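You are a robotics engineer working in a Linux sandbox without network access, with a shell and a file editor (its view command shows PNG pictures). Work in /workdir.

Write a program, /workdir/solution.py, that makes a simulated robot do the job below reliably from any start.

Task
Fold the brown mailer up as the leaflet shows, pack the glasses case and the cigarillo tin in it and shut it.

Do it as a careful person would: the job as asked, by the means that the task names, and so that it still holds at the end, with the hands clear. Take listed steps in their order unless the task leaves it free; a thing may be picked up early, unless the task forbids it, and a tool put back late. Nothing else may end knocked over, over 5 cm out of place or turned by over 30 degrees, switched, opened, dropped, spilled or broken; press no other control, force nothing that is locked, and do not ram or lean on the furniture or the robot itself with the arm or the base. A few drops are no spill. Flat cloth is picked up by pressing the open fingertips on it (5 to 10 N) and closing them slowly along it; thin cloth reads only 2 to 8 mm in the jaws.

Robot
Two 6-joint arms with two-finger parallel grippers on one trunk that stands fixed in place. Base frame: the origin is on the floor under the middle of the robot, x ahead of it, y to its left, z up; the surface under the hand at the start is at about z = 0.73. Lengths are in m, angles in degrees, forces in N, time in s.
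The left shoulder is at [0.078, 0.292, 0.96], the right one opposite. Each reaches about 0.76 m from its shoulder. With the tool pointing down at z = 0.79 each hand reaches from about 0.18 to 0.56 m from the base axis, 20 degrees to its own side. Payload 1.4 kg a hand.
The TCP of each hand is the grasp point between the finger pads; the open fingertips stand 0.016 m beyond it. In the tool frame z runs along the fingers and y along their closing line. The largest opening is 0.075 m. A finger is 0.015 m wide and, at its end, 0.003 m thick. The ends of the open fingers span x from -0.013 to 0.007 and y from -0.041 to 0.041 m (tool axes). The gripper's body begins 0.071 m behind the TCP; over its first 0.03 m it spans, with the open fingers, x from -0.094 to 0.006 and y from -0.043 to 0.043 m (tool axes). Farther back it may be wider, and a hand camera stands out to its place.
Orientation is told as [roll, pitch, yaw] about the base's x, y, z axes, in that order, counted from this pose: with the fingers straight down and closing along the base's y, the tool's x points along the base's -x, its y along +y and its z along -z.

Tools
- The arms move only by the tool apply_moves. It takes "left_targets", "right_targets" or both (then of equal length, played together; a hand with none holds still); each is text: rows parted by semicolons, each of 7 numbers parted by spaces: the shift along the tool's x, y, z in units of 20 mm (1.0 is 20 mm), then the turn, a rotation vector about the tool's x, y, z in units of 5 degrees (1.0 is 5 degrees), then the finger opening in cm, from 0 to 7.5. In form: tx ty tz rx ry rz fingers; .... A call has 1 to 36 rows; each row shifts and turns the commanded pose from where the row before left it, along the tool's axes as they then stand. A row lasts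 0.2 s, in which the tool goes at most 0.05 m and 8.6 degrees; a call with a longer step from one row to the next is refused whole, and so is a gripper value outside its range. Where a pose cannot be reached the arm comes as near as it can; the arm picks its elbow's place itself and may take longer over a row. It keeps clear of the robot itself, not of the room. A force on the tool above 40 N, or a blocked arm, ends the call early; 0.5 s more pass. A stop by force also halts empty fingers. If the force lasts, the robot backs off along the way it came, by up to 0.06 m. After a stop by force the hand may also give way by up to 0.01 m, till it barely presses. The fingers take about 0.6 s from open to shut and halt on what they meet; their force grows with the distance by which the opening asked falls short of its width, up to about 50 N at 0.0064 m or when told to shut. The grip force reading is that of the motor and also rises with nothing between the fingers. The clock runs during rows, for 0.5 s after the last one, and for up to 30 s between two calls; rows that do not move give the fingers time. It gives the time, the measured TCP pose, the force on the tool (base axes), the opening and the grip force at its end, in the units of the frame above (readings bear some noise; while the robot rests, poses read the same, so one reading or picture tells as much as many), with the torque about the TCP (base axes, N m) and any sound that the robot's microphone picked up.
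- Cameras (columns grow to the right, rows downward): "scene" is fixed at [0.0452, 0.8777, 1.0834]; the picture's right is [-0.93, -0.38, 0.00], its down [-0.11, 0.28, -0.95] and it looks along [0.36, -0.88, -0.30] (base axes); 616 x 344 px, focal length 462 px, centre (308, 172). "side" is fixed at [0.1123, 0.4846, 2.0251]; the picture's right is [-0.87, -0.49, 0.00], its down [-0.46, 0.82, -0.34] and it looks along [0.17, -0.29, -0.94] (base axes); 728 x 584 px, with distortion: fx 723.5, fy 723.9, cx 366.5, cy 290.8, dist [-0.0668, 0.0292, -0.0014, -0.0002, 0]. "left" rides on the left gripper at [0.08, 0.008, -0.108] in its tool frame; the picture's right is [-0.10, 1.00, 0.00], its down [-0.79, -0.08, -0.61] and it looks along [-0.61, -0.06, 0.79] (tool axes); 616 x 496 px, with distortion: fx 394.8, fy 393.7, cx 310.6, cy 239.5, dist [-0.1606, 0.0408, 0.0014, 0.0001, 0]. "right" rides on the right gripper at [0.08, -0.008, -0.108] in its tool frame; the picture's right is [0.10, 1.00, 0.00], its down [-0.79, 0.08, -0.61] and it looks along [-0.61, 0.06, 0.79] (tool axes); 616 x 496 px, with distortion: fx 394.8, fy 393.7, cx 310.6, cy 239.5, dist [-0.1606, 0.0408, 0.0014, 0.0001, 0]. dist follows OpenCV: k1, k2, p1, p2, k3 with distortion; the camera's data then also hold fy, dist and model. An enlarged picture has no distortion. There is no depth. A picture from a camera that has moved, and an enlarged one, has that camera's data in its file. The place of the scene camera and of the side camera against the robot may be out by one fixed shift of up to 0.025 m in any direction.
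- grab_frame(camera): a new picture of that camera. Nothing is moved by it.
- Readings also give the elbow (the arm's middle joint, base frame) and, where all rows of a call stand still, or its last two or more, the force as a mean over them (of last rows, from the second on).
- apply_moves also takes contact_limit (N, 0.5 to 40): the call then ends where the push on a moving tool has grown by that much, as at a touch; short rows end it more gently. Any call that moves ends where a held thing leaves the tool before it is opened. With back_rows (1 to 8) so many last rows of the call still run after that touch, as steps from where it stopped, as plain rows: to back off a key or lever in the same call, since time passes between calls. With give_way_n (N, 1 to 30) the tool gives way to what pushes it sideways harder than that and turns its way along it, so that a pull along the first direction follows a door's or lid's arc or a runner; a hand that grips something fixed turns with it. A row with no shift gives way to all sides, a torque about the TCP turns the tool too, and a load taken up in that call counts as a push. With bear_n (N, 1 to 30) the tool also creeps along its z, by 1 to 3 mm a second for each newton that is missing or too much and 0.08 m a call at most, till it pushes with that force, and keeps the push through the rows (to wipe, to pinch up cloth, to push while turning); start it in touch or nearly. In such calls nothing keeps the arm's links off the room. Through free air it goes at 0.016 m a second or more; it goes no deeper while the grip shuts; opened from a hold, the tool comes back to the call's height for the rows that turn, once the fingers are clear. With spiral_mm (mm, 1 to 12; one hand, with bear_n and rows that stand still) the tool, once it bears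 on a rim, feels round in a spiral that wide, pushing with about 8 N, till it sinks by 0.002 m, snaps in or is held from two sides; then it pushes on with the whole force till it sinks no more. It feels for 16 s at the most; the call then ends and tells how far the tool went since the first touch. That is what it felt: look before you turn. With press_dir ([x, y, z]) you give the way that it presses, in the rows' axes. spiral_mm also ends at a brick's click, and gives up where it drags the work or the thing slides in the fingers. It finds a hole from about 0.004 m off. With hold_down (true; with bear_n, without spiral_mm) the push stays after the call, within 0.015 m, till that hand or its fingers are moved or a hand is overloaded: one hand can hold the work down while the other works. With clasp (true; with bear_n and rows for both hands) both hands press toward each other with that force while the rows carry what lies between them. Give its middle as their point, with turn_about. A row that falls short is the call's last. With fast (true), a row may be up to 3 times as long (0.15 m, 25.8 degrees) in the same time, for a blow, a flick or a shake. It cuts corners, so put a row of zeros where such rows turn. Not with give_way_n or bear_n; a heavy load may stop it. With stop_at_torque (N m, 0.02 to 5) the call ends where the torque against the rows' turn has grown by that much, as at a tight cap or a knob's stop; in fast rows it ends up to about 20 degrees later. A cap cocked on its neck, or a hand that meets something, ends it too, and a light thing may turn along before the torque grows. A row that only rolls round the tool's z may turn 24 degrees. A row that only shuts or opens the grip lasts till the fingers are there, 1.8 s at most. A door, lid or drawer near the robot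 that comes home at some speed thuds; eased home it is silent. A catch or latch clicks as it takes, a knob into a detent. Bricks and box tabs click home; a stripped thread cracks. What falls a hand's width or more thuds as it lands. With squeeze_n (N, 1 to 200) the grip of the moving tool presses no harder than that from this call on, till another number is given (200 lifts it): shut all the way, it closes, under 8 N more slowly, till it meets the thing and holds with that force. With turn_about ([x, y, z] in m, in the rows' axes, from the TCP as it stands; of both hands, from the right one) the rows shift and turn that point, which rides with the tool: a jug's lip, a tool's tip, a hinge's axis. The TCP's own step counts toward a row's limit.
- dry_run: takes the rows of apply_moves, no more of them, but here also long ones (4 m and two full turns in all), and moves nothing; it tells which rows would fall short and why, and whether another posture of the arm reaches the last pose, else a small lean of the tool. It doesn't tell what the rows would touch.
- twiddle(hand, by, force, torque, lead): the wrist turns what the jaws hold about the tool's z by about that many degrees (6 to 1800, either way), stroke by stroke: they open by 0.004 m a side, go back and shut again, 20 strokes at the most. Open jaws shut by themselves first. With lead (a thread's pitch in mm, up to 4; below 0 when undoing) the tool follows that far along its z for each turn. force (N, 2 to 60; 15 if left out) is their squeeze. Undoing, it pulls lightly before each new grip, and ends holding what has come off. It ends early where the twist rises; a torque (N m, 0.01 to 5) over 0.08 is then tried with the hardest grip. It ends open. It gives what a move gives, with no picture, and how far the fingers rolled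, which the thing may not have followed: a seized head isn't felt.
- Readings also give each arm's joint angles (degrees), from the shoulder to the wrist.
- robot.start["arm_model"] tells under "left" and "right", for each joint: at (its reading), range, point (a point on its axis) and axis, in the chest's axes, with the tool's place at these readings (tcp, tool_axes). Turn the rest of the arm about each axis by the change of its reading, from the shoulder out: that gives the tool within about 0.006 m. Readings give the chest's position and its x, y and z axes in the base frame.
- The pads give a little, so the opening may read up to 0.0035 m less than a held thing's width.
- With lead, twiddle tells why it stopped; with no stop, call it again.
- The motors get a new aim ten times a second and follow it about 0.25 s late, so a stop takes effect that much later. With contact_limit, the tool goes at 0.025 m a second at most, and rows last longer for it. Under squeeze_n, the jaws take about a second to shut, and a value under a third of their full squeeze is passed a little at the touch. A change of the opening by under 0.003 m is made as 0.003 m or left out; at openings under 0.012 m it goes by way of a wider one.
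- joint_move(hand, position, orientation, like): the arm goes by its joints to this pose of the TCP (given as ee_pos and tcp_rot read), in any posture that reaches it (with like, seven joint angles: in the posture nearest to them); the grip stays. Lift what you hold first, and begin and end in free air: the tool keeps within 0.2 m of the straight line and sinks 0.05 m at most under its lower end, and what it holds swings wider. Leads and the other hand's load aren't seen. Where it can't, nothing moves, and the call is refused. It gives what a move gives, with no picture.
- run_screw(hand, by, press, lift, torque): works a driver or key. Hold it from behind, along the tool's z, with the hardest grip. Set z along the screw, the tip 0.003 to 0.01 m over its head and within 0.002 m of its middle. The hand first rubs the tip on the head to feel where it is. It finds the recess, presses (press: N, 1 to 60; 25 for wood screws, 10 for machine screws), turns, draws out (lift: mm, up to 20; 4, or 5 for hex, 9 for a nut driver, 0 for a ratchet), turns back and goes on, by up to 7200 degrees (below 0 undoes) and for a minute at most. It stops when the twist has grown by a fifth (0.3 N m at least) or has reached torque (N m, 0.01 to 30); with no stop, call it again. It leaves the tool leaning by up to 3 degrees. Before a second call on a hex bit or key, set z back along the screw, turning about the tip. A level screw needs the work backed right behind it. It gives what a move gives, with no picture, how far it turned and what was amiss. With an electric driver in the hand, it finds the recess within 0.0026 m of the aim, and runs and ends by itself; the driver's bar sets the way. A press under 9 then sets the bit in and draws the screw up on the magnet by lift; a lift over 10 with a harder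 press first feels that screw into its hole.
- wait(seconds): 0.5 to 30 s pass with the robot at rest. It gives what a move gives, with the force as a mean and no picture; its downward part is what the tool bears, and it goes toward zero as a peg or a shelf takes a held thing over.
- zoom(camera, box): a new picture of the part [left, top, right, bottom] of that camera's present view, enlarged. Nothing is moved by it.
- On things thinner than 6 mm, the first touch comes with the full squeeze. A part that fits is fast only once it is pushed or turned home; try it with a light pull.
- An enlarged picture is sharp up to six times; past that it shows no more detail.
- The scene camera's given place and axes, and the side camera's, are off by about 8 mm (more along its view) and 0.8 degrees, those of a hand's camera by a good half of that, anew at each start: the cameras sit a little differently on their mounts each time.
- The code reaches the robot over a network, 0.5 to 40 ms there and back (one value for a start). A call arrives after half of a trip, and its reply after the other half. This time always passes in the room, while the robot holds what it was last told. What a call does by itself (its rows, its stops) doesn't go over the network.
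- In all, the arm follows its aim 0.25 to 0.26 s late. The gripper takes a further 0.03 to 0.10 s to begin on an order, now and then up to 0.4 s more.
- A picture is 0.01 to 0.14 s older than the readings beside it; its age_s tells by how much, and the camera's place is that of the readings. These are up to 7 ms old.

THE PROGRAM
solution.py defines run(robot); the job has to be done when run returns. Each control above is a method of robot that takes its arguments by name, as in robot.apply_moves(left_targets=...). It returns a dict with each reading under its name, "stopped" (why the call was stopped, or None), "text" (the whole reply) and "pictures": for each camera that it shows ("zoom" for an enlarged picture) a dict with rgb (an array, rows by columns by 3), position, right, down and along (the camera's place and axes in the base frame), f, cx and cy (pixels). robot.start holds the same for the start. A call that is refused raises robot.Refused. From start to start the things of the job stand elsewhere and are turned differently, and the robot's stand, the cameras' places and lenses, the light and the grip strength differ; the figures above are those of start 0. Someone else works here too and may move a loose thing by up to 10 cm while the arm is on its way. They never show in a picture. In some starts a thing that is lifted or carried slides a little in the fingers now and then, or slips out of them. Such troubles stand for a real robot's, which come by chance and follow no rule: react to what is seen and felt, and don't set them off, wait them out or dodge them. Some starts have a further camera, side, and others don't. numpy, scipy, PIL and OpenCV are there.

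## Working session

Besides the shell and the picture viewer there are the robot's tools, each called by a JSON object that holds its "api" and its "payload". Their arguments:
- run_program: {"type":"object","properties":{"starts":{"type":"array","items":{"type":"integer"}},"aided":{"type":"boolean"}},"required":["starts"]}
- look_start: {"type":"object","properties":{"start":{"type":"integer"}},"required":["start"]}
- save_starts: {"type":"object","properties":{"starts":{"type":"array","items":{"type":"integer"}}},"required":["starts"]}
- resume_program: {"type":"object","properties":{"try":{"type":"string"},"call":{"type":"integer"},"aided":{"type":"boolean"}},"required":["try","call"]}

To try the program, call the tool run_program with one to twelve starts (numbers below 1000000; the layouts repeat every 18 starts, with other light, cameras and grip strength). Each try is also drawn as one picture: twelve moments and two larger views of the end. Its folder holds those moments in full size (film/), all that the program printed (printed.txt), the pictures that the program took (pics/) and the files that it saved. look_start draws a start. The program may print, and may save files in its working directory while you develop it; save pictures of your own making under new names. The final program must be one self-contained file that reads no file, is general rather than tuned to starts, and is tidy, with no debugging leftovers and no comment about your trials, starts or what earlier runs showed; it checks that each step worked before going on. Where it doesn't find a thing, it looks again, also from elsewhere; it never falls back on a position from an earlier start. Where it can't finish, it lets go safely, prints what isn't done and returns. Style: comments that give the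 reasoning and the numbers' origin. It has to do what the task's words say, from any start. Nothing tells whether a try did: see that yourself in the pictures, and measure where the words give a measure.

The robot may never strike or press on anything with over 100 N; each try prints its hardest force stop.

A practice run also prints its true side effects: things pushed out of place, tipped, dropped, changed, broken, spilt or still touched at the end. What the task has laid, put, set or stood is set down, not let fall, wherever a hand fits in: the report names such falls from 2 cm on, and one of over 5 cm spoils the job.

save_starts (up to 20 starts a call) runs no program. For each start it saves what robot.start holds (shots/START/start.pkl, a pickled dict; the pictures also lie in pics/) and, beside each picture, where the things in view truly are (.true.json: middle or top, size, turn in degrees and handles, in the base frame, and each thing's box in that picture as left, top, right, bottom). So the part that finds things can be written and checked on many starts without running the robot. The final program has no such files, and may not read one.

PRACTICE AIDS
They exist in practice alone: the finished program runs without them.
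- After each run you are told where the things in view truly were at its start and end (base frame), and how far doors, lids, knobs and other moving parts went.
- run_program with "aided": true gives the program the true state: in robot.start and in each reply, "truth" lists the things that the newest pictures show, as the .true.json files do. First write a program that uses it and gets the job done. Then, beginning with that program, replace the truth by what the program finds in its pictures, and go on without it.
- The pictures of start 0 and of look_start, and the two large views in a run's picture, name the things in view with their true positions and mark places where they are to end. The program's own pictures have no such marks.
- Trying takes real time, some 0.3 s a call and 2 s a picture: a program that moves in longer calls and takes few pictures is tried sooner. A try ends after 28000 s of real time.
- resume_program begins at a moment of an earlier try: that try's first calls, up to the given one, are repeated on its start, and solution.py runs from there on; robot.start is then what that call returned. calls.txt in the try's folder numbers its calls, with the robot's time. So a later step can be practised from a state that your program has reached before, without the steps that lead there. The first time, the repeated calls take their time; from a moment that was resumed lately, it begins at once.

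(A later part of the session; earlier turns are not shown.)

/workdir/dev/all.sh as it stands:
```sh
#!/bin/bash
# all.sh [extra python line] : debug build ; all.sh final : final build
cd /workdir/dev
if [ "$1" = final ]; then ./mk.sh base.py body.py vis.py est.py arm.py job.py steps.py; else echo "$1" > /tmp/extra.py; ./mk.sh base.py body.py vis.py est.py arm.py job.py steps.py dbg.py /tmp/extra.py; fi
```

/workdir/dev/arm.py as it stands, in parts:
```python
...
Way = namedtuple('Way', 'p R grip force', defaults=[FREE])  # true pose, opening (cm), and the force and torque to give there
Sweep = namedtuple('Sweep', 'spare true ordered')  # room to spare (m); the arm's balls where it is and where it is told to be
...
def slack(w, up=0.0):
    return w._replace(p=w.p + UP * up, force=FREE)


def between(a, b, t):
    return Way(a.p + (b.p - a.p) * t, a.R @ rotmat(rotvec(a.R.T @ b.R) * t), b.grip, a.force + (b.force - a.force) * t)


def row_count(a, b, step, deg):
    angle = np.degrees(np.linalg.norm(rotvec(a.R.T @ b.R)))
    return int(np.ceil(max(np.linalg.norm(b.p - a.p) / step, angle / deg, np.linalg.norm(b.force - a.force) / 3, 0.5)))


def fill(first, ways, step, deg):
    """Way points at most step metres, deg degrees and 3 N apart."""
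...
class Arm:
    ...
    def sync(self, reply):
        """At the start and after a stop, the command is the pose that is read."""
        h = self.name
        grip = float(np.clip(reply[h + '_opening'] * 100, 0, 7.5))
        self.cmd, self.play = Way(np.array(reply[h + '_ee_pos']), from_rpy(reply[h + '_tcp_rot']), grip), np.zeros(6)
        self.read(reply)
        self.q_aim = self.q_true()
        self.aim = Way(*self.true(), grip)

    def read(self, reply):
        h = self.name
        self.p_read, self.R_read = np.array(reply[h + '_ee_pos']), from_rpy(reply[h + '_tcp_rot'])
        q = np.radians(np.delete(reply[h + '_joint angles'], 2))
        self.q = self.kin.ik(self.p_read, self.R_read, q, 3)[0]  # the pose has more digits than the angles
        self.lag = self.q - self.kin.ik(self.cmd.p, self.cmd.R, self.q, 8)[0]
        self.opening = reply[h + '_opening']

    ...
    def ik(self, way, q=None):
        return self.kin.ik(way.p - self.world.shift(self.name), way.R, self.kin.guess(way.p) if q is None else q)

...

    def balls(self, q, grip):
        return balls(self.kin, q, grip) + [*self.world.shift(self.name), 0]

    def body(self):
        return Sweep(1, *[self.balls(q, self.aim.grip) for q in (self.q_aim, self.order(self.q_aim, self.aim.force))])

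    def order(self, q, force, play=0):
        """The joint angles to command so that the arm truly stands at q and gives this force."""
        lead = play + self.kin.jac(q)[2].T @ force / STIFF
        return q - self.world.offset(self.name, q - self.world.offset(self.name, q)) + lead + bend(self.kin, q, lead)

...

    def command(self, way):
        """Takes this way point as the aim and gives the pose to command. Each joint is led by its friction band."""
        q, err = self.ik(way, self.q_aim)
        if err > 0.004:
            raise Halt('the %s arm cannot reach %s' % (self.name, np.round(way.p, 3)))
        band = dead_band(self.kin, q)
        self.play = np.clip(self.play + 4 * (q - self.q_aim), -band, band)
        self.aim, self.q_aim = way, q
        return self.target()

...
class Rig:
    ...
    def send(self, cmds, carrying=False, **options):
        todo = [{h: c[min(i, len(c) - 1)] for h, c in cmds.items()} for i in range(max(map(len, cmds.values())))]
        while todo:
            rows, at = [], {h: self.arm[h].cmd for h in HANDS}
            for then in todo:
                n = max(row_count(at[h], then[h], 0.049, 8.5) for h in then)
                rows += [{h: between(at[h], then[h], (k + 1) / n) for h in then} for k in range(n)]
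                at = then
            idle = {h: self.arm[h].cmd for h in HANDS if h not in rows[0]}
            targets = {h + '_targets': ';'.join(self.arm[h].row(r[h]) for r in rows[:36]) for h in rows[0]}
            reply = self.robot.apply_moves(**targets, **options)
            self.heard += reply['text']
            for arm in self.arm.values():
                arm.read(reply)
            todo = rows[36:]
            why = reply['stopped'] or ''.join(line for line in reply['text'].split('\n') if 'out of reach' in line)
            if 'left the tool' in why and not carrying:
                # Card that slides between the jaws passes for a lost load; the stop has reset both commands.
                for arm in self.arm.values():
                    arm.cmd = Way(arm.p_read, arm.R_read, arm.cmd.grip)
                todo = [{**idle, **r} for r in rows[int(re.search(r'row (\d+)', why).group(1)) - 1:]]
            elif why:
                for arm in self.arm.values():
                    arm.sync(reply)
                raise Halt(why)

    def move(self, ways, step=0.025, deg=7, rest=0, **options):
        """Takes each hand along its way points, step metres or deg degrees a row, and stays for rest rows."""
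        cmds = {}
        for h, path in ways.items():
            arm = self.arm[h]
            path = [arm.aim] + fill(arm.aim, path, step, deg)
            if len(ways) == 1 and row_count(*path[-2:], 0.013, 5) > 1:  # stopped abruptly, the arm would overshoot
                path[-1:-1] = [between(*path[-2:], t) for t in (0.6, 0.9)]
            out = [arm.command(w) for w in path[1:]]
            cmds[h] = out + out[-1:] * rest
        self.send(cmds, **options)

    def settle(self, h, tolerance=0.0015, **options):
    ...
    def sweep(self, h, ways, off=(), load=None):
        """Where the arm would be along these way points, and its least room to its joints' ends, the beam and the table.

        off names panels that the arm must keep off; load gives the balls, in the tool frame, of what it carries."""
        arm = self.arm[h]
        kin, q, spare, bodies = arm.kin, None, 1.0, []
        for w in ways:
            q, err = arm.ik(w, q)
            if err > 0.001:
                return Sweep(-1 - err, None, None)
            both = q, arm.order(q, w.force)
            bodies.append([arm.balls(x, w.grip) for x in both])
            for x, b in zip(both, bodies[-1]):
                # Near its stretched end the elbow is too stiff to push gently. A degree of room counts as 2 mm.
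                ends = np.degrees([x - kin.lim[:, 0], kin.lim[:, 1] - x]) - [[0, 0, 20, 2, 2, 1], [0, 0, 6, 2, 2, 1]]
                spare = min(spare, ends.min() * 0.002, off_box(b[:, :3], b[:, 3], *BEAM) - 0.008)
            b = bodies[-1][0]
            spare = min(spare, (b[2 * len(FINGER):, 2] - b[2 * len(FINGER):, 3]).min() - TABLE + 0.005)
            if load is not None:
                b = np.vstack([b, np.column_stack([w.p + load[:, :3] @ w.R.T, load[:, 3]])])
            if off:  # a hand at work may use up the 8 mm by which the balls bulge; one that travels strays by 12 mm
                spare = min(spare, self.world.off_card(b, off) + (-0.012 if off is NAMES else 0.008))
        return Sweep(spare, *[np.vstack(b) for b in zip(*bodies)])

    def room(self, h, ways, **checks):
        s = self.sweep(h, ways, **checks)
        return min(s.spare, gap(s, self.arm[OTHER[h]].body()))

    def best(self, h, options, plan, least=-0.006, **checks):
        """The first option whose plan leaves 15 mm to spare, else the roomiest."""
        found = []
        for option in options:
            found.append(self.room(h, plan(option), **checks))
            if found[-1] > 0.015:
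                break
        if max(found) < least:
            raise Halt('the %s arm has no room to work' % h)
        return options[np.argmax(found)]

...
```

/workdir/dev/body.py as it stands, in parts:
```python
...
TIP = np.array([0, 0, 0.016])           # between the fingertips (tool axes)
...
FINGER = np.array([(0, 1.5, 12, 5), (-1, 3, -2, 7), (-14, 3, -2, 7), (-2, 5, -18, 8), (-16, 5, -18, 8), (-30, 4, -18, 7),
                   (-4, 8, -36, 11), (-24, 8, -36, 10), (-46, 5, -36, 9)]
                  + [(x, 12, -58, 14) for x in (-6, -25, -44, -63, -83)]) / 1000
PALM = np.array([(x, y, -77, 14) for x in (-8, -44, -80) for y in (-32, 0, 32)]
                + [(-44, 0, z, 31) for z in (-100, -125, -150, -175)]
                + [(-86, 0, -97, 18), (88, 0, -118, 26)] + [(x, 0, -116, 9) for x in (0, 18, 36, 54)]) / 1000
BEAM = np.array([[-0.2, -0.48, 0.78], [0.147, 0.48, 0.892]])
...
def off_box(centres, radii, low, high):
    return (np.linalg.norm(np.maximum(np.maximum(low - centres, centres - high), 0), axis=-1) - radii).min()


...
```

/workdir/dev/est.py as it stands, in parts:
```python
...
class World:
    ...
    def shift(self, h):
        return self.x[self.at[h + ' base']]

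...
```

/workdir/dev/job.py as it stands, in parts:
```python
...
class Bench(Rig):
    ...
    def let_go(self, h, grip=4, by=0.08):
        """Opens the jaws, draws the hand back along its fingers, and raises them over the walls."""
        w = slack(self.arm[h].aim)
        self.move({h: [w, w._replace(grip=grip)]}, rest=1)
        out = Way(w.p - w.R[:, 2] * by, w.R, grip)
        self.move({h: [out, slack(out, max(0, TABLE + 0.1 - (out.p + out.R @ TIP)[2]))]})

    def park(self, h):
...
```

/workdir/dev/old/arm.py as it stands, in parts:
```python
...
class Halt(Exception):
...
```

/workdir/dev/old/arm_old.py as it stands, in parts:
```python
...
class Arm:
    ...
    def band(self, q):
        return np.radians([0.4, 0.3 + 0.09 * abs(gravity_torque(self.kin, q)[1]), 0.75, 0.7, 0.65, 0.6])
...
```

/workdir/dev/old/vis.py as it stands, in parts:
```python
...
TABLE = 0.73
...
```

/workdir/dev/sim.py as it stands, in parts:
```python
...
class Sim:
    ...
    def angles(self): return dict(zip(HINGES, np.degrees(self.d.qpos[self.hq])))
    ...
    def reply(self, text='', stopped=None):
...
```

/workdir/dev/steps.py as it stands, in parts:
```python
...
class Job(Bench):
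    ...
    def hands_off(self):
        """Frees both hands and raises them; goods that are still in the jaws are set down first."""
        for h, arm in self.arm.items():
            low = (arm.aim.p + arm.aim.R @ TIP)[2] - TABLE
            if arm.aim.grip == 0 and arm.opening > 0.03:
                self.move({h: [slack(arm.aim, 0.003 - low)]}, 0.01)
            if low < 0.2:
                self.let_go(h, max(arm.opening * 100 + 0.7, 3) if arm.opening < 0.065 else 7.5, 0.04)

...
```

```bash
cd /workdir/dev; cat base.py body.py dbg.py; cat off.py looks.py lg.sh t2.py
```

```text
"""Folds a roll-end mailer as its leaflet shows, packs the glasses case and the cigarillo tin, and shuts it.

Card springs back, so every crease is first folded well past its angle, one hand folding while the other holds.
The arms are soft and their readings are some degrees off, so one filter (World) estimates the mailer's place,
its 16 creases and the arms' errors from the mailer's edges in the pictures, and each push is commanded as a
pose plus the lead that the joints need to give its force.

Units: m in the base frame; mm in the box frame (origin in the middle of the mailer's floor, on the table;
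u toward the lid, v to the left, z up); degrees for creases (0 flat, 90 shut) and for the hands' attitudes.
"""
import re
from collections import namedtuple
from itertools import product

import cv2
import numpy as np
from scipy.optimize import least_squares
from scipy.spatial import ConvexHull
from scipy.spatial.distance import cdist
from scipy.spatial.transform import Rotation

U, V, UP = np.eye(3)
TABLE = 0.73
HANDS = ('left', 'right')
SIDE = {'left': 1, 'right': -1}
OTHER = {'left': 'right', 'right': 'left'}
R0 = np.diag([-1.0, 1.0, -1.0])  # the tool's axes at roll = pitch = yaw = 0


class Halt(Exception):
    """A step cannot go on as planned."""


def unit(v):
    return np.asarray(v, float) / np.linalg.norm(v)


def rotmat(v):
    return cv2.Rodrigues(np.asarray(v, float))[0]


def rotvec(R):
    return cv2.Rodrigues(np.ascontiguousarray(R))[0].ravel()


def turn(axis, deg):
    return rotmat(unit(axis) * np.radians(deg))


def from_rpy(rpy):
    return Rotation.from_euler('xyz', rpy, degrees=True).as_matrix() @ R0


class Kin:
    """One arm's kinematics, from robot.start['arm_model'] without its third joint, which never moves."""

    def __init__(self, model, chest):
        k = [0, 1, 3, 4, 5, 6]
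        self.at = np.radians(np.array(model['at'])[k])
        self.lim = np.radians(np.array(model['range'])[k])
        self.pt = np.array(model['point'])[k] + chest
        self.ax = np.array([unit(model['axis'][i]) for i in k])
        self.p0 = np.array(model['tcp']) + chest
        u, _, vt = np.linalg.svd(np.array(model['tool_axes']).T)
        self.R0 = u @ vt

    def fk(self, q):
        """The tool's place and axes, and a point on and the direction of each joint's axis."""
        R, t, pts, axs = np.eye(3), np.zeros(3), [], []
        for i in range(6):
            pts.append(R @ self.pt[i] + t)
            axs.append(R @ self.ax[i])
            Ri = rotmat(self.ax[i] * (q[i] - self.at[i]))
            R, t = R @ Ri, t + R @ (self.pt[i] - Ri @ self.pt[i])
        return R @ self.p0 + t, R @ self.R0, np.array(pts), np.array(axs)

    def jac(self, q):
        p, R, pts, axs = self.fk(q)
        return p, R, np.vstack([np.cross(axs, p - pts).T, axs.T])

    def guess(self, p):
        """Elbow up, the arm turned toward p."""
        d = p - self.pt[0]
        return np.array([np.arctan2(d[1], d[0]) * self.ax[0, 2], 0.9, 1.5, 0.7, 1.57, 0])

    def ik(self, p, R, q, rounds=40):
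        """Joint angles near q for this pose, and what is left of the error (a radian counts as 0.2 m)."""
        weight = np.array([1, 1, 1, 0.2, 0.2, 0.2])
        for _ in range(rounds):
            pc, Rc, J = self.jac(q)
            e = np.r_[p - pc, rotvec(R @ Rc.T)] * weight
            if np.linalg.norm(e) < 3e-5:
                break
            J = J * weight[:, None]
            dq = np.linalg.solve(J.T @ J + 1e-5 * np.eye(6), J.T @ e)
            q = np.clip(q + dq * min(1, 0.4 / np.abs(dq).max()), *self.lim.T)
        return q, np.linalg.norm(e)


# ---------------------------------------------------------------- the robot's body and its softness

TIP = np.array([0, 0, 0.016])           # between the fingertips (tool axes)
HEEL = np.array([0.006, 0, -0.071])     # the edge of the gripper's body on the camera's side
APEX = np.array([0.006, 0.039, 0.0135])  # the corner of an open fingertip that the hand's camera sees

# Balls (x, y, z, radius) that fill one finger and the gripper with its camera, and the box of the beam
# that carries the shoulders; sized from the task's figures and from pictures of the robot.
FINGER = np.array([(0, 1.5, 12, 5), (-1, 3, -2, 7), (-14, 3, -2, 7), (-2, 5, -18, 8), (-16, 5, -18, 8), (-30, 4, -18, 7),
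                   (-4, 8, -36, 11), (-24, 8, -36, 10), (-46, 5, -36, 9)]
                  + [(x, 12, -58, 14) for x in (-6, -25, -44, -63, -83)]) / 1000
PALM = np.array([(x, y, -77, 14) for x in (-8, -44, -80) for y in (-32, 0, 32)]
                + [(-44, 0, z, 31) for z in (-100, -125, -150, -175)]
                + [(-86, 0, -97, 18), (88, 0, -118, 26)] + [(x, 0, -116, 9) for x in (0, 18, 36, 54)]) / 1000
BEAM = np.array([[-0.2, -0.48, 0.78], [0.147, 0.48, 0.892]])

STIFF = np.array([80, 80, 80, 10, 10, 10])  # N m per radian that a joint lags, from force readings against lag
# The share of a joint's lag by which its link gives way unread, within the friction band and beyond it.
GIVE, FLEX = np.array([0.3, 0.1, 0.08, 0.17, 0.2, 0.2]), 0.05


def balls(kin, q, grip):
    """The hand (opened by grip cm), the wrist and the arm as balls in the base frame."""
    p, R, pts, axs = kin.fk(q)
    finger = FINGER + [0, grip / 200, 0, 0]
    hand = np.vstack([finger, finger * [1, -1, 1, 1], PALM])
    arch = np.cross(unit(pts[3] - pts[2]), axs[2]) * 0.03
    motor = axs[4] * np.sign(axs[4] @ (pts[4] - pts[3]))
    limb = [(*(pts[4] + motor * 0.012), 0.035), (*(pts[4] + motor * 0.034), 0.036),
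            (*((pts[3] + pts[4]) / 2 + motor * 0.035), 0.032), (*pts[3], 0.046), (*pts[2], 0.045)]
    limb += [(*(pts[3] + (pts[2] - pts[3] + arch) * t), 0.033) for t in (0.17, 0.33, 0.5, 0.67, 0.83)]
    limb += [(*(pts[2] + (pts[1] - pts[2]) * t), 0.036) for t in (0.2, 0.4)]
    return np.vstack([np.column_stack([hand[:, :3] @ R.T + p, hand[:, 3]]), limb])


def apart(a, b):
    return (cdist(a[:, :3], b[:, :3]) - a[:, 3:] - b[:, 3]).min()


def off_box(centres, radii, low, high):
    return (np.linalg.norm(np.maximum(np.maximum(low - centres, centres - high), 0), axis=-1) - radii).min()


def gravity_torque(kin, q):
    """Rough masses will do: this only scales the sag and the shoulder's friction."""
    p, R, pts, axs = kin.fk(q)
    tau = np.zeros(6)
    for kg, at, n in ((1.0, p + R @ [-0.044, 0, -0.13], 6), (0.6, pts[3], 3),
                      (0.6, (pts[2] + pts[3]) / 2, 3), (1.0, (pts[1] + pts[2]) / 2, 2)):
        d = at - pts[:n]
        tau[:n] += 9.8 * kg * (d[:, 0] * axs[:n, 1] - d[:, 1] * axs[:n, 0])
    return tau


def dead_band(kin, q):
    """How far short of its command friction leaves each joint, as the readings show it."""
    return np.radians([0.4, 0.15 + 0.13 * abs(gravity_torque(kin, q)[1]), 0.75, 0.7, 0.65, 0.6])


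def bend(kin, q, lag):
    band = 1.3 * dead_band(kin, q)
    return FLEX * lag + (GIVE - FLEX) * np.clip(lag, -band, band)


import pickle, sys, time, traceback
np.set_printoptions(precision=1, suppress=True, linewidth=200)
SHORT = {'front wall': 'front', 'back wall': 'back', 'lid': 'lid'}
for _s, _n in LETTER.items():
    SHORT.update({_s + ' front ear': 'fear' + _n, _s + ' back ear': 'bear' + _n, _s + ' outer wall': 'outer' + _n, _s + ' wall top': 'top' + _n, _s + ' inner wall': 'inner' + _n, _s + ' lid wing': 'wing' + _n})
def truth(r):
    return {t['name'].replace('brown mailer', '').strip() or 'box': t for t in r.get('truth') or []}
def tangles(T):
    return {SHORT.get(n, 'flap' if 'flap' in n else n): t['now'] for n, t in T.items() if 'now' in t}
class Counted:
    npic = 0
    def __init__(self, robot, n=0): self._r, self.n, self.start, self.Refused, self.last, self.pics, self.T = robot, n, robot.start, robot.Refused, robot.start, {}, truth(robot.start)
    def __getattr__(self, k):
        def f(**kw):
            r = getattr(self._r, k)(**kw); self.n += 1
            if 'time_s' in r: self.last = r
            self.npic += len(r.get('pictures') or ())
            self.T = {**self.T, **truth(r)}
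            if r.get('stopped'): log('   STOP', r['stopped'][:150])
            if 'click' in r.get('text', '') or 'thud' in r.get('text', ''): log('   SOUND', re.findall(r'click|thud', r['text']))
            return r
        return f
def log(*a, show=False):
    s = ' '.join(map(str, a)); open('log.txt', 'a').write(s + '\n')
    if show: print(s)
FIX = True
SPLIT = {}
class Job(Job):
    def __init__(self, robot):
        super().__init__(Counted(robot)); self.shown = {}; self.k = 0
    def changes(self):
        T = self.robot.T; new = {n: a for n, a in tangles(T).items() if abs(a - self.shown.get(n, 0)) > 0.9}; self.shown.update(new); b = T.get('box')
        s = ' '.join('%s=%.0f' % x for x in new.items())
        for n in ['box'] + list(GOODS):
            if n in T:
                t = '%s %.0f %.0f%s %.0f t%.0f' % (n[-4:], *np.array(T[n]['centre'][:2]) * 1000, '' if n == 'box' else ' %.0f' % (T[n]['centre'][2] * 1000), T[n].get('yaw', 0) + 90, T[n].get('tilt', 0))
                if self.shown.get('_' + n) != t: s += ' ' + t; self.shown['_' + n] = t
        return s
    def where(self):
        f = sys._getframe(2)
        while f.f_code.co_name in ('work', 'push_over') and f.f_back: f = f.f_back
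        return '%5.1f #%d %s:%d' % (self.robot.last['time_s'], self.robot.n, f.f_code.co_name, f.f_lineno)
    def move(self, ways, *a, **k):
        f = sys._getframe(1)
        while f.f_code.co_name in ('work', 'push_over'): f = f.f_back
        n, c = max(map(len, ways.values())), SPLIT.get(f.f_code.co_name)
        if c and n > 8:
            for i in range(0, n, c): self.move({h: w[i:i + c] or w[-1:] for h, w in ways.items()}, *a, **{**k, 'rest': k.get('rest', 0) * (i + c >= n)})
            return
        try: super().move(ways, *a, **k)
        finally:
            out = []
            for h in ways:
                arm = self.arm[h]; p, R = arm.true(); Rb = self.world.frame()[0]
                out.append('%s %s e%s g%.0f F%s' % (h[0], self.to_box(p + R @ TIP).round().astype(int), ((p + R @ TIP - arm.aim.p - arm.aim.R @ TIP) @ Rb * 1000).round().astype(int), arm.opening * 1000, (np.array(self.robot.last[h + '_ft_force']) @ Rb).round().astype(int)))
            log(self.where(), '|', self.changes(), '|', re.sub(r'\[ +', '[', re.sub(' +', ' ', ' '.join(out))))
    def masked(self, view):
        view.n = self.robot.npic
        return super().masked(view)
    def errors(self):
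        T = self.robot.T; W = self.world
        if 'box' not in T: return None, {}
        box = np.r_[T['box']['centre'][:2], np.radians(T['box']['yaw'] + 90)]; A = W.angles()
        return box, {n: A[n] - a for n, a in tangles(T).items() if n in A}
    def record(self, kind, pre, views, args, where):
        W = self.world; box, E = self.errors()
        slim = [{k: cv2.imencode('.png', a)[1] if k == 'hidden' else a for k, a in vars(v).items() if k not in ('rgb', 'warm', 'light')} for v in views]
        pickle.dump(dict(kind=kind, where=where, pre=pre, post=(W.x.copy(), W.P.copy()), views=slim, args=args, box=box, folds=tangles(self.robot.T)), open('looks.pkl', 'ab'))
        if box is None: return log(where, kind, 'm%.2f' % W.match(views), W.pose * [1000, 1000, 57.3], ' '.join('%s=%.0f' % x for x in W.angles().items() if abs(x[1]) > 2))
        d = (W.pose - box) * [1000, 1000, 57.3]; bad = {}
        for n in 'LR':
            if 'top' + n in E and 'inner' + n in E: E['top' + n] += E.pop('inner' + n)
        E = {n: e for n, e in E.items() if W.loose[HINGES.index(n)]}; bad = [n for n, e in E.items() if abs(e) > 9]
        log(where, kind.upper(), 'm%.2f' % W.match(views), 'box', d, ' '.join('%s%+.0f' % x for x in E.items() if abs(x[1]) > 2.5), 'FIXED' * bool(FIX and bad))
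        if FIX:
            for n in bad:
                for m in [n] + ['inner' + n[-1]] * (n[:3] == 'top'): W.reset(W.hinge(m), np.radians(tangles(self.robot.T)[m]), 0.03)
    def close_up(self):
        v = super().close_up(); self.seen.append(v); return v
    seen = []
    def view(self, name):
        v = super().view(name); self.seen.append(v); return v
    def look(self, slid=1.5, sd=8, others=(), **folds):
        W = self.world; pre = W.x.copy(), W.P.copy(), list(W.doubted); self.seen = []; t = time.process_time()
        try: return super().look(slid, sd, others, **folds)
        finally: self.record('look', pre, self.seen, (slid, sd, folds, others), self.where() + ' %.1fs' % (time.process_time() - t)); self.seen = []
    def calibrate(self):
        W = self.world; pre = W.x.copy(), W.P.copy(), list(W.doubted); self.seen = []
        pickle.dump({h: vars(k) for h, k in W.kin.items()}, open('kin.pkl', 'wb'))
        try: super().calibrate()
        finally: self.record('calib', pre, self.seen, (), self.where()); self.seen = []
        log('arms', *[np.degrees(W.x[W.at[h]][:6]) for h in HANDS], *[W.x[W.at[h + ' cam'][:3]] * 1000 for h in HANDS], {n: p * [1000, 1000, 57.3] for n, p in self.goods.items()})
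    def hold(self, h, w):
        log('   hold', h, self.to_box(w.p + w.R @ TIP).round(), Rotation.from_matrix(self.world.frame()[0].T @ w.R @ R0.T).as_euler('xyz', degrees=True).round()); super().hold(h, w)
    def pair(self, *a, **k):
        o = super().pair(*a, **k); log('   option', o); return o
    def best(self, *a, **k):
        o = super().best(*a, **k); log('   best', o); return o
    def recover(self, trouble, *a):
        log('%5.1f #%d TROUBLE' % (self.robot.last['time_s'], self.robot.n), str(trouble)[:90], show=True); super().recover(trouble, *a)
    def attempt(self, what, *a):
        log('--', self.k, what, '#%d' % self.robot.n)
        try: super().attempt(what, *a)
        except Halt: raise
        except Exception:
            log(traceback.format_exc()); print('ERROR'); raise Halt('error')
        self.k += 1; r, self.robot, self.seen = self.robot, None, []
        pickle.dump(dict(n=r.n, T=r.T, world={k: v for k, v in vars(self.world).items() if k != 'kin'}, kin={h: vars(k) for h, k in self.world.kin.items()}, scene=vars(self.scene),
                         arm={h: {k: tuple(v) if k in ('aim', 'cmd') else v for k, v in vars(a).items() if k not in ('world', 'kin')} for h, a in self.arm.items()},
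                         extra={k: v for k, v in vars(self).items() if k not in ('robot', 'world', 'arm', 'scene')}), open('s%d.pkl' % self.k, 'wb'))
        self.robot = r
def load(robot, path):
    d = pickle.load(open(path, 'rb'))
    def make(cls, v): o = object.__new__(cls); vars(o).update(v); return o
    j = make(Job, d['extra']); j.robot = Counted(robot, d['n']); j.robot.T = d['T']; j.scene = make(View, d['scene'])
    j.world = make(World, d['world']); j.world.kin = {h: make(Kin, d['kin'][h]) for h in HANDS}; j.arm = {}; vars(j.world).setdefault('loose', np.ones(16, bool))
    for h in HANDS:
        a = j.arm[h] = make(Arm, d['arm'][h]); a.aim, a.cmd, a.world, a.kin = Way(*a.aim), Way(*a.cmd), j.world, j.world.kin[h]
    pickle.dump(d['kin'], open('kin.pkl', 'wb'))
    return j
RESUME, LAST = None, 99
def run(robot):
    job = load(robot, RESUME) if RESUME else Job(robot)
    todo = job.steps()[job.k:LAST]
    try:
        while todo:
            job.attempt(*todo[0]); todo.pop(0)
    except Halt as why:
        log('Not done: %s (%s).' % (todo[0][0], why), show=True)
    try:
        job.hands_off()
        for h in HANDS: job.park(h)
    except (Halt, robot.Refused) as why:
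        log('The hands could not be parked (%s).' % why, show=True)
    log('END %.0f s' % job.robot.last['time_s'], show=True)
# offline: load a real checkpoint for planning experiments
import sys, os, glob
os.chdir('/tmp')
for f in 'base body vis est arm job steps dbg'.split(): exec(compile(open('/workdir/dev/%s.py' % f).read(), f, 'exec'))
class Stop(Exception): pass
class Fake:
    start = {}; Refused = Stop
def ck(run, k):
    return load(Fake(), glob.glob('/workdir/runs/%s/s%d.pkl' % (run, k))[0])
def parts(j, h, ways, other=None):
    arm = j.arm[h]; kin = arm.kin; q = None
    for w in ways:
        q, err = arm.ik(w, q); o = arm.order(q, w.force); b, bo = arm.balls(q, w.grip), arm.balls(o, w.grip)
        d = np.linalg.norm(np.maximum(np.maximum(BEAM[0] - bo[:, :3], bo[:, :3] - BEAM[1]), 0), axis=-1) - bo[:, 3]
        print('  ', h, j.to_box(w.p).round(), 'err %.3f' % err, np.degrees(q).round(), 'beam %.0f/%.0f (ball %d)' % (off_box(b[:, :3], b[:, 3], *BEAM) * 1000, d.min() * 1000, d.argmin()),
              '' if other is None else 'other %.0f/%.0f' % (apart(b, other.true) * 1000, apart(bo, other.ordered) * 1000))
# offline replay of recorded looks
exec(open('/workdir/dev/rec.py').read())
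import json
def records(run):
    d=glob.glob('/workdir/runs/%s/'%run)[0]; f=open(d+'looks.pkl','rb'); out=[]
    while True:
        try: r=pickle.load(f)
        except EOFError: break
        r['dir']=d; out.append(r)
    return out
def views_of(r):
    vs=[]
    for s in r['views']:
        names=sorted(glob.glob(r['dir']+'pics/*.png')); names=[n for n in names if not n.split('/')[-1].startswith('000')]
        n=names[s['n']-1]
        pic=json.load(open(n[:-3]+'json')); pic['rgb']=cv2.imread(n)[...,::-1]
        v=View(s['name'],pic); vars(v).update(s); v.hidden=cv2.imdecode(s['hidden'],0); vs.append(v)
    return vs
def world_of(r,which='pre'):
    kin={}
    for h,d in pickle.load(open(r['dir']+'kin.pkl','rb')).items(): kin[h]=object.__new__(Kin); vars(kin[h]).update(d)
    W=World(kin); W.x,W.P=[a.copy() for a in r[which][:2]]; W.doubted=list(r['pre'][2]) if which=='pre' else []
    return W
def true_x(W,r):
    x=W.x.copy(); x[W.at['box']]=r['box']
    for n,a in r['folds'].items():
        if n in HINGES: x[W.hinge(n)]=np.radians(a)
    return x
def find(run,call): return [r for r in records(run) if '#%d '%call in r['where']][0]
#!/bin/bash
# lg.sh RUNDIR [from-step] [to-step]
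f=$(ls -d /workdir/runs/$1 | head -1)/log.txt
grep -v " travel:\| lift_off:\| hold:[0-9]* |\| let_go:" $f | sed -n "/^-- ${2:-[0-9]*} /,/^-- ${3:-99} /p" | sed 's/ t0//g; s/ case [-0-9 ]*//; s/ tin [-0-9 ]*//' | cut -c1-${W:-170}
exec(open('/workdir/dev/loc.py').read())
import os
k0=int(sys.argv[1]); k1=int(sys.argv[2]); tag=os.environ.get('TAG','a')
j=Loc(Sim(int(os.environ.get('START',2)),seed=int(os.environ.get('SEED',0)),err=float(os.environ.get('ERR',0))),float(os.environ.get('ERR',0))) if k0==0 else back('%s%d'%(tag,k0)); s=j.robot
j.loud=len(sys.argv)>3; j.foot=float(os.environ.get('FOOT',0))
def go():
    for k,st in list(enumerate(j.steps()))[k0:k1]:
        t=time.time(); j.attempt(*st); j.note('%d %s (%.0fs)'%(k,st[0],time.time()-t)); keep(j,'%s%d'%(tag,k+1))
attempt(go)
s.film((s.frames+[s.snap()])[-12:],half=0.22)
```

```bash
cd /workdir
for d in runs/054_start* runs/049_start*; do echo "== $d: $(grep -o '^-- [0-9]*\|front=[0-9]*\|SOUND[^|]*\|TROUBLE.\{0,25\}' $d/log.txt | tr '\n' ' ' | sed 's/front=//g; s/-- /#/g; s/SOUND//g' | cut -c1-420)"; done; cat dev/loc.py
```

```text
== runs/054_start0: #0 #1 #2 #3 18 145 83 146 86 #4 91 90 86 #5 #6 #7 88 87 #8 #9 TROUBLE the mailer is not where  84 81 TROUBLE the mailer is not where  TROUBLE the mailer is not where  86 84 
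== runs/054_start11: #0 #1 #2 #3 TROUBLE left hand out of reach,  TROUBLE left hand out of reach,  TROUBLE left hand out of reach,  
== runs/054_start13: #0 #1 #2 #3 13 10 146 83 147 87 #4 90 87 #5 #6 #7 89 88 #8 TROUBLE the panel did not come u #9  ['click', 'click'] #10  ['click', 'click'] 88 TROUBLE left hand out of reach,  TROUBLE left hand out of reach,  TROUBLE left hand out of reach,  
== runs/054_start2: #0 #1 #2 #3 18 146 83 147 87 #4 91 87 #5 #6 #7 #8 #9  ['click', 'click'] #10  ['click', 'click'] 88 #11 #12 #13 90 #14 #15 #16 
== runs/054_start3: #0 #1 #2 #3 50 22 146 83 148 87 #4 92 90 87 #5 #6 #7 89 88 #8 #9 TROUBLE the tabs did not click 87 TROUBLE there is no room for bot TROUBLE there is no room for bot 
== runs/054_start5: #0 #1 #2 #3 46 20 150 85 #4 91 85 #5 #6 #7 87 86 #8 #9  ['click', 'click'] #10 88  ['click', 'click'] 89 #11 #12 #13 90 #14 #15 #16 TROUBLE the lid sprang open TROUBLE the lid sprang open TROUBLE the lid sprang open 
== runs/054_start8: #0 #1 #2 #3 46 19 16 146 83 148 87 #4 92 90 88 #5 #6 #7 88 88 #8 #9  ['click', 'click'] #10  ['click', 'click'] 89 #11 #12 #13 90 #14 #15 #16 
== runs/054_start9: #0 #1 #2 #3 46 18 146 83 147 87 #4 90 87 #5 #6 81 80 #7 87 TROUBLE the right arm cannot rea 88 81 TROUBLE the right arm cannot rea TROUBLE the right arm cannot rea 
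== runs/049_start0: #0 #1 #2 #3 TROUBLE the panel did not come u TROUBLE the panel did not come u TROUBLE the panel did not come u 
== runs/049_start13: #0 #1 #2 #3 TROUBLE the panel did not come u TROUBLE the panel did not come u TROUBLE the panel did not come u 
== runs/049_start16: #0 #1 #2 #3 49 21 150 85 151 89 #4 90 #5 88 #6 #7 89 #8 88 #9  ['click', 'click'] #10 87 TROUBLE stopped in row 2 (right  TROUBLE the tabs did not click 86 87  ['click', 'click'] 88 #11 #12 90 91 #13 90 #14 #15 #16 91 TROUBLE the lid sprang open TROUBLE the lid sprang open TROUBLE the lid sprang open 
== runs/049_start2: #0 #1 #2 #3 TROUBLE the panel did not come u TROUBLE the panel did not come u TROUBLE the panel did not come u 
import sys, time, copy, pickle, traceback
sys.path.insert(0, '/workdir/dev')
from sim import Sim
for f in 'base body vis est arm job steps'.split(): exec(compile(open('/workdir/dev/%s.py' % f).read(), f, 'exec'))
np.set_printoptions(precision=1, suppress=True, linewidth=220)
GIVE = np.zeros(6); FLEX = 0
def find_goods(world, views, name, floor):
    p, yaw, tilt = views[0].pose(name.split()[-1]); return np.array([p[0], p[1], np.radians(yaw)])
class Loc(Job):
    loud = False
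    def __init__(self, sim, err=0):
        Job.__init__(self, sim); self.err = err
        for h in HANDS:
            self.world.x[self.world.at[h]] = 0; self.arm[h].sync(sim.start)
            sim.off[h] = err * np.radians([0.12, 0.12, 0.15, 0.25, 0.25, 0.6]) * sim.rng.normal(size=6)
        self.look()
    def view(self, h): return self.robot
    def inside(self, name, views): return np.abs(self.to_box(self.robot.pose(name.split()[-1])[0])).max() < 45
    def survey(self):
        self.look(); self.goods = {n: find_goods(0, [self.robot], n, 0) for n in GOODS}
    def calibrate(self):
        self.survey(); self.board = dict(self.goods); self.table = np.ones(CELLS.shape[:2], np.float32)
        if getattr(self, 'foot', None): self.table = np.maximum(self.foot - CELLS[..., 0], 0).astype(np.float32)
        for h in HANDS: self.park(h)
    def look(self, *a, **k):
        s, W = self.robot, self.world
        p, yaw, tilt = s.pose(); n = s.rng.normal
        W.x[W.at['box']] = [p[0] + n() * self.err * 0.0006, p[1] + n() * self.err * 0.0006, np.radians(yaw + n() * self.err * 0.4)]
        W.x[W.at['fold']] = np.radians([a + (abs(a) > 3) * n() * self.err * 2 for a in s.angles().values()])
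    def move(self, *a, **k):
        f = sys._getframe(1)
        while f.f_code.co_name in ('work', 'push_over') and f.f_back: f = f.f_back
        try: Job.move(self, *a, **k)
        finally:
            if f.f_code.co_name not in ('travel', 'lift_off', 'hold'): self.note('%s:%d' % (f.f_code.co_name, f.f_lineno), self.loud)
    def note(self, tag, show=True):
        s = self.robot; p, yaw, tilt = s.pose(); s.frames.append(s.snap(tag[:30]))
        for k in [k for k in s.touch if k[0] == 'board' and k[1] in ('case', 'tin')]: del s.touch[k]
        t = s.touched()
        if show: print('%5.1f %s | %s | box %.0f %.0f %.1f t%.0f | %s' % (s.d.time, tag, self.changes(), p[0] * 1000, p[1] * 1000, yaw, tilt, t if self.loud else ''))
    def recover(self, trouble, *a):
        print('   TROUBLE', trouble); Job.recover(self, trouble, *a)
def _ch(self):
    old = getattr(self, 'shown', {}); new = {n: a for n, a in self.robot.angles().items() if abs(a - old.get(n, 0)) > 1.5}; self.shown = {**old, **new}
    return ' '.join('%s=%.0f' % x for x in new.items())
Loc.changes = _ch
def keep(j, name): pickle.dump(j, open('/tmp/%s.pkl' % name, 'wb'))
def back(name):
    j = pickle.load(open('/tmp/%s.pkl' % name, 'rb')); j.robot.frames = []; vars(j.world).setdefault('loose', np.ones(16, bool)); return j
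def attempt(f):
    try: f()
    except Halt as e: print('HALT', e)
def why(j, h, ways, other=None):
    kin = j.arm[h].kin; q = kin.guess(ways[0].p)
    for w in ways:
        q, err = kin.ik(w.p, w.R, q); b = balls(kin, q, w.grip)
        print('  ', h, j.to_box(w.p), 'err %.3f' % err, np.degrees(q).round(), 'beam %.3f' % off_box(b[:, :3], b[:, 3], *BEAM), 'card %.3f' % j.world.off_card(b), '' if other is None else 'other %.3f' % apart(b, other))
import mujoco
def contacts(j, pat):
    s = j.robot; f = np.zeros(6); out = []
    for i, c in enumerate(s.d.contact):
        n = s.gname[c.geom1] + '/' + s.gname[c.geom2]
        if pat in n:
            mujoco.mj_contactForce(s.m, s.d, i, f)
            if f[0] > 0.02: out.append('%s at %s n%s N%.1f T%.1f' % (n, j.to_box(c.pos), (c.frame[:3] @ j.world.frame()[0] * 10).round(), f[0], np.hypot(f[1], f[2])))
    return '; '.join(out)
def trace(j, fn, t0=0, t1=1e9):
    s = j.robot
    def adv(T, aim=None):
        Sim.advance(s, T, aim)
        if t0 <= s.d.time <= t1: print('   %.1f' % s.d.time, fn())
    s.advance = adv
def fvec(j, pat):
    s = j.robot; f = np.zeros(6); out = []
    for i, c in enumerate(s.d.contact):
        n = s.gname[c.geom1] + '/' + s.gname[c.geom2]
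        if pat in n:
            mujoco.mj_contactForce(s.m, s.d, i, f)
            if f[0] > 0.02: out.append('%s %s F%s' % (n, j.to_box(c.pos).round(), -(f[:3] @ c.frame.reshape(3, 3)) @ j.world.frame()[0]))
    return '; '.join(out)
def force(j, **A):
    s = j.robot
    for n, a in A.items():
        i = HINGES.index(n); s.d.qpos[s.hq[i]] = s.m.qpos_spring[s.hq[i]] = np.radians(a); s.peak[i] = max(s.peak[i], a / 0.56 + 10 * (a > 5))
    s.advance(0.5); j.look()
```

```bash
cd /workdir/dev; cp -r /workdir/dev /tmp/dev_054; python3 - <<'E'
import re
def sub(f, a, b, n=1):
    s = open(f).read()
    assert s.count(a) >= 1, (f, a)
    assert n == 0 or s.count(a) == n, (f, a, s.count(a))
    open(f, 'w').write(s.replace(a, b))
open('/tmp/sub.py','w').write('''
def sub(f, a, b, n=1):
    s = open(f).read()
    assert s.count(a) >= 1, (f, a)
    assert n == 0 or s.count(a) == n, (f, a, s.count(a))
    open(f, 'w').write(s.replace(a, b))
''')
# body
sub('body.py', '''# Balls (x, y, z, radius) that fill one finger and the gripper with its camera, and the box of the beam
# that carries the shoulders; sized from the task's figures and from pictures of the robot.''',
'''# Balls (x, y, z, radius) that fill one finger and the gripper with its camera, and the boxes of the trunk's
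# beam and its two shoulders; sized from the task's figures and from pictures of the robot.''')
sub('body.py', '''BEAM = np.array([[-0.2, -0.48, 0.78], [0.147, 0.48, 0.892]])
''', '''TRUNK = np.array([[(-0.2, -0.48, 0.78), (0, 0.24, 0.89), (0, -0.36, 0.89)], [(0.147, 0.48, 0.892), (0.12, 0.36, 1), (0.12, -0.24, 1)]])
# How near to the trunk the robot lets each of these balls be commanded, as dry runs tell, plus 8 mm for friction.
SHY = np.r_[[0.021] * 2 * len(FINGER), [0.014] * (len(PALM) - 5), [0.009] * 5] + 0.008
''')
sub('body.py', '''def gravity_torque''', '''def off_trunk(b, margin):
    hand = b[:len(SHY)]
    return off_box(hand[:, None, :3], (hand[:, 3] + margin)[:, None], *TRUNK)


def gravity_torque''')
# arm
sub('arm.py', '''        grip = float(np.clip(reply[h + '_opening'] * 100, 0, 7.5))
''', '''        grip = 0.0 if reply[h + '_grasp_force'] > 8 else float(np.clip(reply[h + '_opening'] * 100, 0, 7.5))
''')
sub('arm.py', '''    def balls(self, q, grip):
        return balls(self.kin, q, grip) + [*self.world.shift(self.name), 0]

    def body(self):
        return Sweep(1, *[self.balls(q, self.aim.grip) for q in (self.q_aim, self.order(self.q_aim, self.aim.force))])
''', '''    def balls(self, q, grip):
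        return balls(self.kin, q, grip) + [*self.world.shift(self.name), 0]

    def bodies(self, q, way):
        """The arm's balls where it truly is, and where the robot takes it to be commanded."""
        return self.balls(q, way.grip), balls(self.kin, self.order(q, way.force), way.grip)

    def body(self):
        return Sweep(1, *self.bodies(self.q_aim, self.aim))
''')
sub('arm.py', '''    def command(self, way):
        """Takes this way point as the aim and gives the pose to command. Each joint is led by its friction band."""
        q, err = self.ik(way, self.q_aim)
        if err > 0.004:
            raise Halt('the %s arm cannot reach %s' % (self.name, np.round(way.p, 3)))
        band''', '''    def solve(self, ways):
        """Pairs each way point with its joint angles."""
        q, solved = self.q_aim, []
        for way in ways:
            q, err = self.ik(way, q)
            if err > 0.004:
                raise Halt('the %s arm cannot reach %s' % (self.name, np.round(way.p, 3)))
            solved.append((way, q))
        return solved

    def command(self, way, q):
        """Takes this way point as the aim and gives the pose to command. Each joint is led by its friction band."""
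        band''')
sub('arm.py', '''            elif why:
                for arm in self.arm.values():
                    arm.sync(reply)
                raise Halt(why)
''', '''            elif why:
                self.resync(reply)
                raise Halt(why)

    def resync(self, reply):
        """A stop resets the commands to the poses that are read; after a row that fell short, a move to that very pose does."""
        for h, arm in self.arm.items():
            told = arm.cmd
            arm.sync(reply)
            if not reply['stopped']:
                try:
                    self.robot.joint_move(hand=h, position=reply[h + '_ee_pos'], orientation=reply[h + '_tcp_rot'], like=reply[h + '_joint angles'])
                except self.robot.Refused:
                    arm.cmd = told
''')
sub('arm.py', '''        cmds = {}
        for h, path in ways.items():
            arm = self.arm[h]
            path = [arm.aim] + fill(arm.aim, path, step, deg)
            if len(ways) == 1 and row_count(*path[-2:], 0.013, 5) > 1:  # stopped abruptly, the arm would overshoot
                path[-1:-1] = [between(*path[-2:], t) for t in (0.6, 0.9)]
            out = [arm.command(w) for w in path[1:]]
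            cmds[h] = out + out[-1:] * rest
        self.send(cmds, **options)
''', '''        solved = {}
        for h, path in ways.items():
            arm = self.arm[h]
            path = [arm.aim] + fill(arm.aim, path, step, deg)
            if len(ways) == 1 and row_count(*path[-2:], 0.013, 5) > 1:  # stopped abruptly, the arm would overshoot
                path[-1:-1] = [between(*path[-2:], t) for t in (0.6, 0.9)]
            solved[h] = arm.solve(path[1:] + path[-1:] * rest)
        self.send({h: [self.arm[h].command(*k) for k in path] for h, path in solved.items()}, **options)
''')
sub('arm.py', '''            both = q, arm.order(q, w.force)
            bodies.append([arm.balls(x, w.grip) for x in both])
            for x, b in zip(both, bodies[-1]):
                # Near its stretched end the elbow is too stiff to push gently. A degree of room counts as 2 mm.
                ends = np.degrees([x - kin.lim[:, 0], kin.lim[:, 1] - x]) - [[0, 0, 20, 2, 2, 1], [0, 0, 6, 2, 2, 1]]
                spare = min(spare, ends.min() * 0.002, off_box(b[:, :3], b[:, 3], *BEAM) - 0.008)
''', '''            bodies.append(arm.bodies(q, w))
            for x, b, margin in zip((q, arm.order(q, w.force)), bodies[-1], (0.008, SHY)):
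                # Near its stretched end the elbow is too stiff to push gently. A degree of room counts as 2 mm.
                ends = np.degrees([x - kin.lim[:, 0], kin.lim[:, 1] - x]) - [[0, 0, 20, 2, 2, 1], [0, 0, 6, 2, 2, 1]]
                spare = min(spare, ends.min() * 0.002, off_trunk(b, margin))
''')
sub('arm.py', "to its joints' ends, the beam and the table", "to its joints' ends, the trunk and the table")
# job
sub('job.py', '''        """Opens the jaws, draws the hand back along its fingers, and raises them over the walls."""
        w = slack(self.arm[h].aim)
        self.move({h: [w, w._replace(grip=grip)]}, rest=1)
        out = Way(w.p - w.R[:, 2] * by, w.R, grip)
        self.move({h: [out, slack(out, max(0, TABLE + 0.1 - (out.p + out.R @ TIP)[2]))]})
''', '''        """Opens the jaws, draws the hand back along its fingers as far as there is room, and raises them over the walls."""
        w = slack(self.arm[h].aim)._replace(grip=grip)
        self.move({h: [slack(self.arm[h].aim), w]}, rest=1)

        def out(d):
            back = w._replace(p=w.p - w.R[:, 2] * d)
            return [back, slack(back, max(0, TABLE + 0.1 - (back.p + back.R @ TIP)[2]))]

        need = min(0, self.room(h, [w]) - 0.003)
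        self.move({h: out(self.best(h, np.linspace(by, 0, 4), out, -1, need))})
''')
sub('arm.py', '''    def best(self, h, options, plan, least=-0.006, **checks):
        """The first option whose plan leaves 15 mm to spare, else the roomiest."""''', '''    def best(self, h, options, plan, least=-0.006, enough=0.015, **checks):
        """The first option whose plan leaves enough room, else the roomiest."""''')
sub('arm.py', "            if found[-1] > 0.015:", "            if found[-1] > enough:")
sub('steps.py', "self.let_go(h, max(arm.opening * 100 + 0.7, 3) if arm.opening < 0.065 else 7.5, 0.04)", "self.let_go(h, max(arm.aim.grip, 3) if arm.aim.grip else max(arm.opening * 100 + 0.7, 3), 0.04)")
sub('off.py', "BEAM[0]", "TRUNK[0][0]"); sub('off.py', "BEAM[1]", "TRUNK[1][0]"); sub('off.py', "off_box(b[:, :3], b[:, 3], *BEAM)", "off_trunk(b, 0)"); sub('off.py', "arm.balls(o, w.grip)", "balls(kin, o, w.grip)")
sub('loc.py', "off_box(b[:, :3], b[:, 3], *BEAM)", "off_trunk(b, 0)")
E
grep -n "BEAM" *.py; grep -n "grasp_force\|def joint_move\|Refused" sim.py; cat vis.py | sed -n 95,184p
```

```text
19:class Refused(Exception): pass
21:    Refused = Refused
145:            r.update({h + '_ee_pos': p, h + '_tcp_rot': to_rpy(R), h + '_ft_force': w[:3], h + '_opening': max(0, self.d.qpos[self.fq[h]].sum()), h + '_grasp_force': max(0, -self.d.actuator_force[7 * i + 6] / 2),
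# ---------------------------------------------------------------- pictures

def sample(image, px, border=cv2.BORDER_REPLICATE):
    px = px.astype(np.float32)
    return cv2.remap(image, px[..., 0], px[..., 1], cv2.INTER_LINEAR, borderMode=border)


class View:
    """A picture with its lens. R and p are the camera's axes and place: in the tool frame for a hand's camera."""

    def __init__(self, name, pic):
        self.name = name
        u, _, vt = np.linalg.svd(np.array([pic['right'], pic['down'], pic['along']], float).T)
        self.R, self.p = u @ vt, np.array(pic['position'], float)
        self.f = np.array([pic['f'], pic.get('fy', pic['f'])], float)
        self.c = np.array([pic['cx'], pic['cy']]) - 0.5
        self.dist = np.array(pic.get('dist', np.zeros(5)), float)
        self.size = np.array(pic['rgb'].shape[1::-1])
        self.rgb = cv2.GaussianBlur(pic['rgb'].astype(np.float32), (0, 0), 0.7)
        red, _, blue = cv2.split(self.rgb)
        # The brown card is about 0.25 warmer than the grey table, in light and in shade; the 25 damps dark grain.
        self.warm = (red - blue) / (red + blue + 25)
        self.light = np.log(self.rgb.mean(2) + 12)
        self.hidden = np.zeros(self.warm.shape, np.uint8)
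        self.q = self.bend = None

    def pix(self, C):
        """Pixels of points in the camera's frame."""
        x, y = np.moveaxis(C[..., :2] / np.maximum(C[..., 2:], 1e-3), -1, 0)
        r2 = np.minimum(x * x + y * y, 1.6)
        k1, k2, p1, p2, k3 = self.dist
        g = 1 + r2 * (k1 + r2 * (k2 + r2 * k3))
        d = [x * g + 2 * p1 * x * y + p2 * (r2 + 2 * x * x), y * g + p1 * (r2 + 2 * y * y) + 2 * p2 * x * y]
        return np.clip(np.stack(d, -1) * self.f + self.c, -5000, 5000)

    def rays(self, px):
        """Directions, in the camera's frame, of these pixels."""
        K = np.array([[self.f[0], 0, self.c[0]], [0, self.f[1], self.c[1]], [0, 0, 1]])
        px = np.asarray(px, float).reshape(-1, 1, 2)
        xy = cv2.undistortPointsIter(px, K, self.dist, None, None, (3, 20, 1e-6))[:, 0]
        return np.column_stack([xy, np.ones(len(xy))])

    def sees(self, px):
        inside = (px > 5).all(-1) & (px < self.size - 6).all(-1)
        col, row = np.moveaxis(np.clip(px, 0, self.size - 1).astype(int), -1, 0)
        return inside & (self.hidden[row, col] == 0)

    def hide_shape(self, C):
        """Leaves out the convex shape with these corners, and a rim of 7 pixels."""
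        hull = cv2.convexHull(self.pix(C).astype(np.int32))
        cv2.fillConvexPoly(self.hidden, hull, 1)
        cv2.polylines(self.hidden, [hull], True, 1, 14)

    def hide_balls(self, C, radii):
        for c, r in zip(C, radii):
            if c[2] > r and np.abs(c[:2]).max() < 1.2 * c[2] + r:
                size = self.f[0] * (r + 0.006) * np.linalg.norm(c) / c[2] ** 2
                cv2.circle(self.hidden, self.pix(c).astype(int).tolist(), int(size), 1, -1)

    def card(self):
        """+1 where the colour is the card's, -1 where it is not, 0 where the robot is in the way."""
        smooth = cv2.blur(self.warm, (5, 5))
        seen = smooth[(self.hidden == 0) & (self.light > np.median(self.light) - 0.5)]
        table = np.percentile(seen, 20) if len(seen) else 0  # takes the camera's colour cast out
        return np.clip((smooth - table - 0.11) / 0.04, -1, 1) * (self.hidden == 0)

    def fingertip(self, guess):
        """The pixel of the dark fingertip near the guess, if it stands out against what lies behind it."""
        x, y = np.round(guess).astype(int)
        win = cv2.resize(self.rgb[y - 40:y + 50, x - 45:x + 45].mean(2), None, fx=4, fy=4, interpolation=cv2.INTER_CUBIC)
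        dark, light = np.percentile(win[240:], 10), np.percentile(win[:160], 25)
        n, labels, stats, _ = cv2.connectedComponentsWithStats((win < (dark + light) / 2).astype(np.uint8))
        fingers = [i for i in range(1, n) if stats[i, 1] + stats[i, 3] == len(win) and stats[i, 4] > 3000]
        if light < dark * 1.5 + 8 or len(fingers) != 1 or stats[fingers[0], 1] < 8:
            return None
        rows, cols = np.nonzero(labels == fingers[0])
        end = rows < rows.min() + 24
        if not 300 < end.sum() < 1400:
            return None
        return (np.array([cols[end].mean(), rows[end].mean()]) + 0.5) / 4 - 0.5 + [x - 45, y - 40]

    def mount_error(self, opening):
        """How far the hand's camera sits from its stated place, judged by where it sees its open fingertips."""
        mid, half = APEX * [1, 0, 1] - self.p, V * (APEX[1] - (0.075 - opening) / 2)
        px = [self.fingertip(self.pix((mid + s * half) @ self.R)) for s in (-1, 1)]
        if px[0] is None or px[1] is None:
            return None
        r = self.rays(px) @ self.R.T
        tips = r * np.linalg.lstsq(np.stack([-r[0], r[1]], 1), 2 * half, rcond=None)[0][:, None]
        return mid - tips.mean(0) if np.linalg.norm(tips[1] - tips[0] - 2 * half) < 0.002 else None
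```

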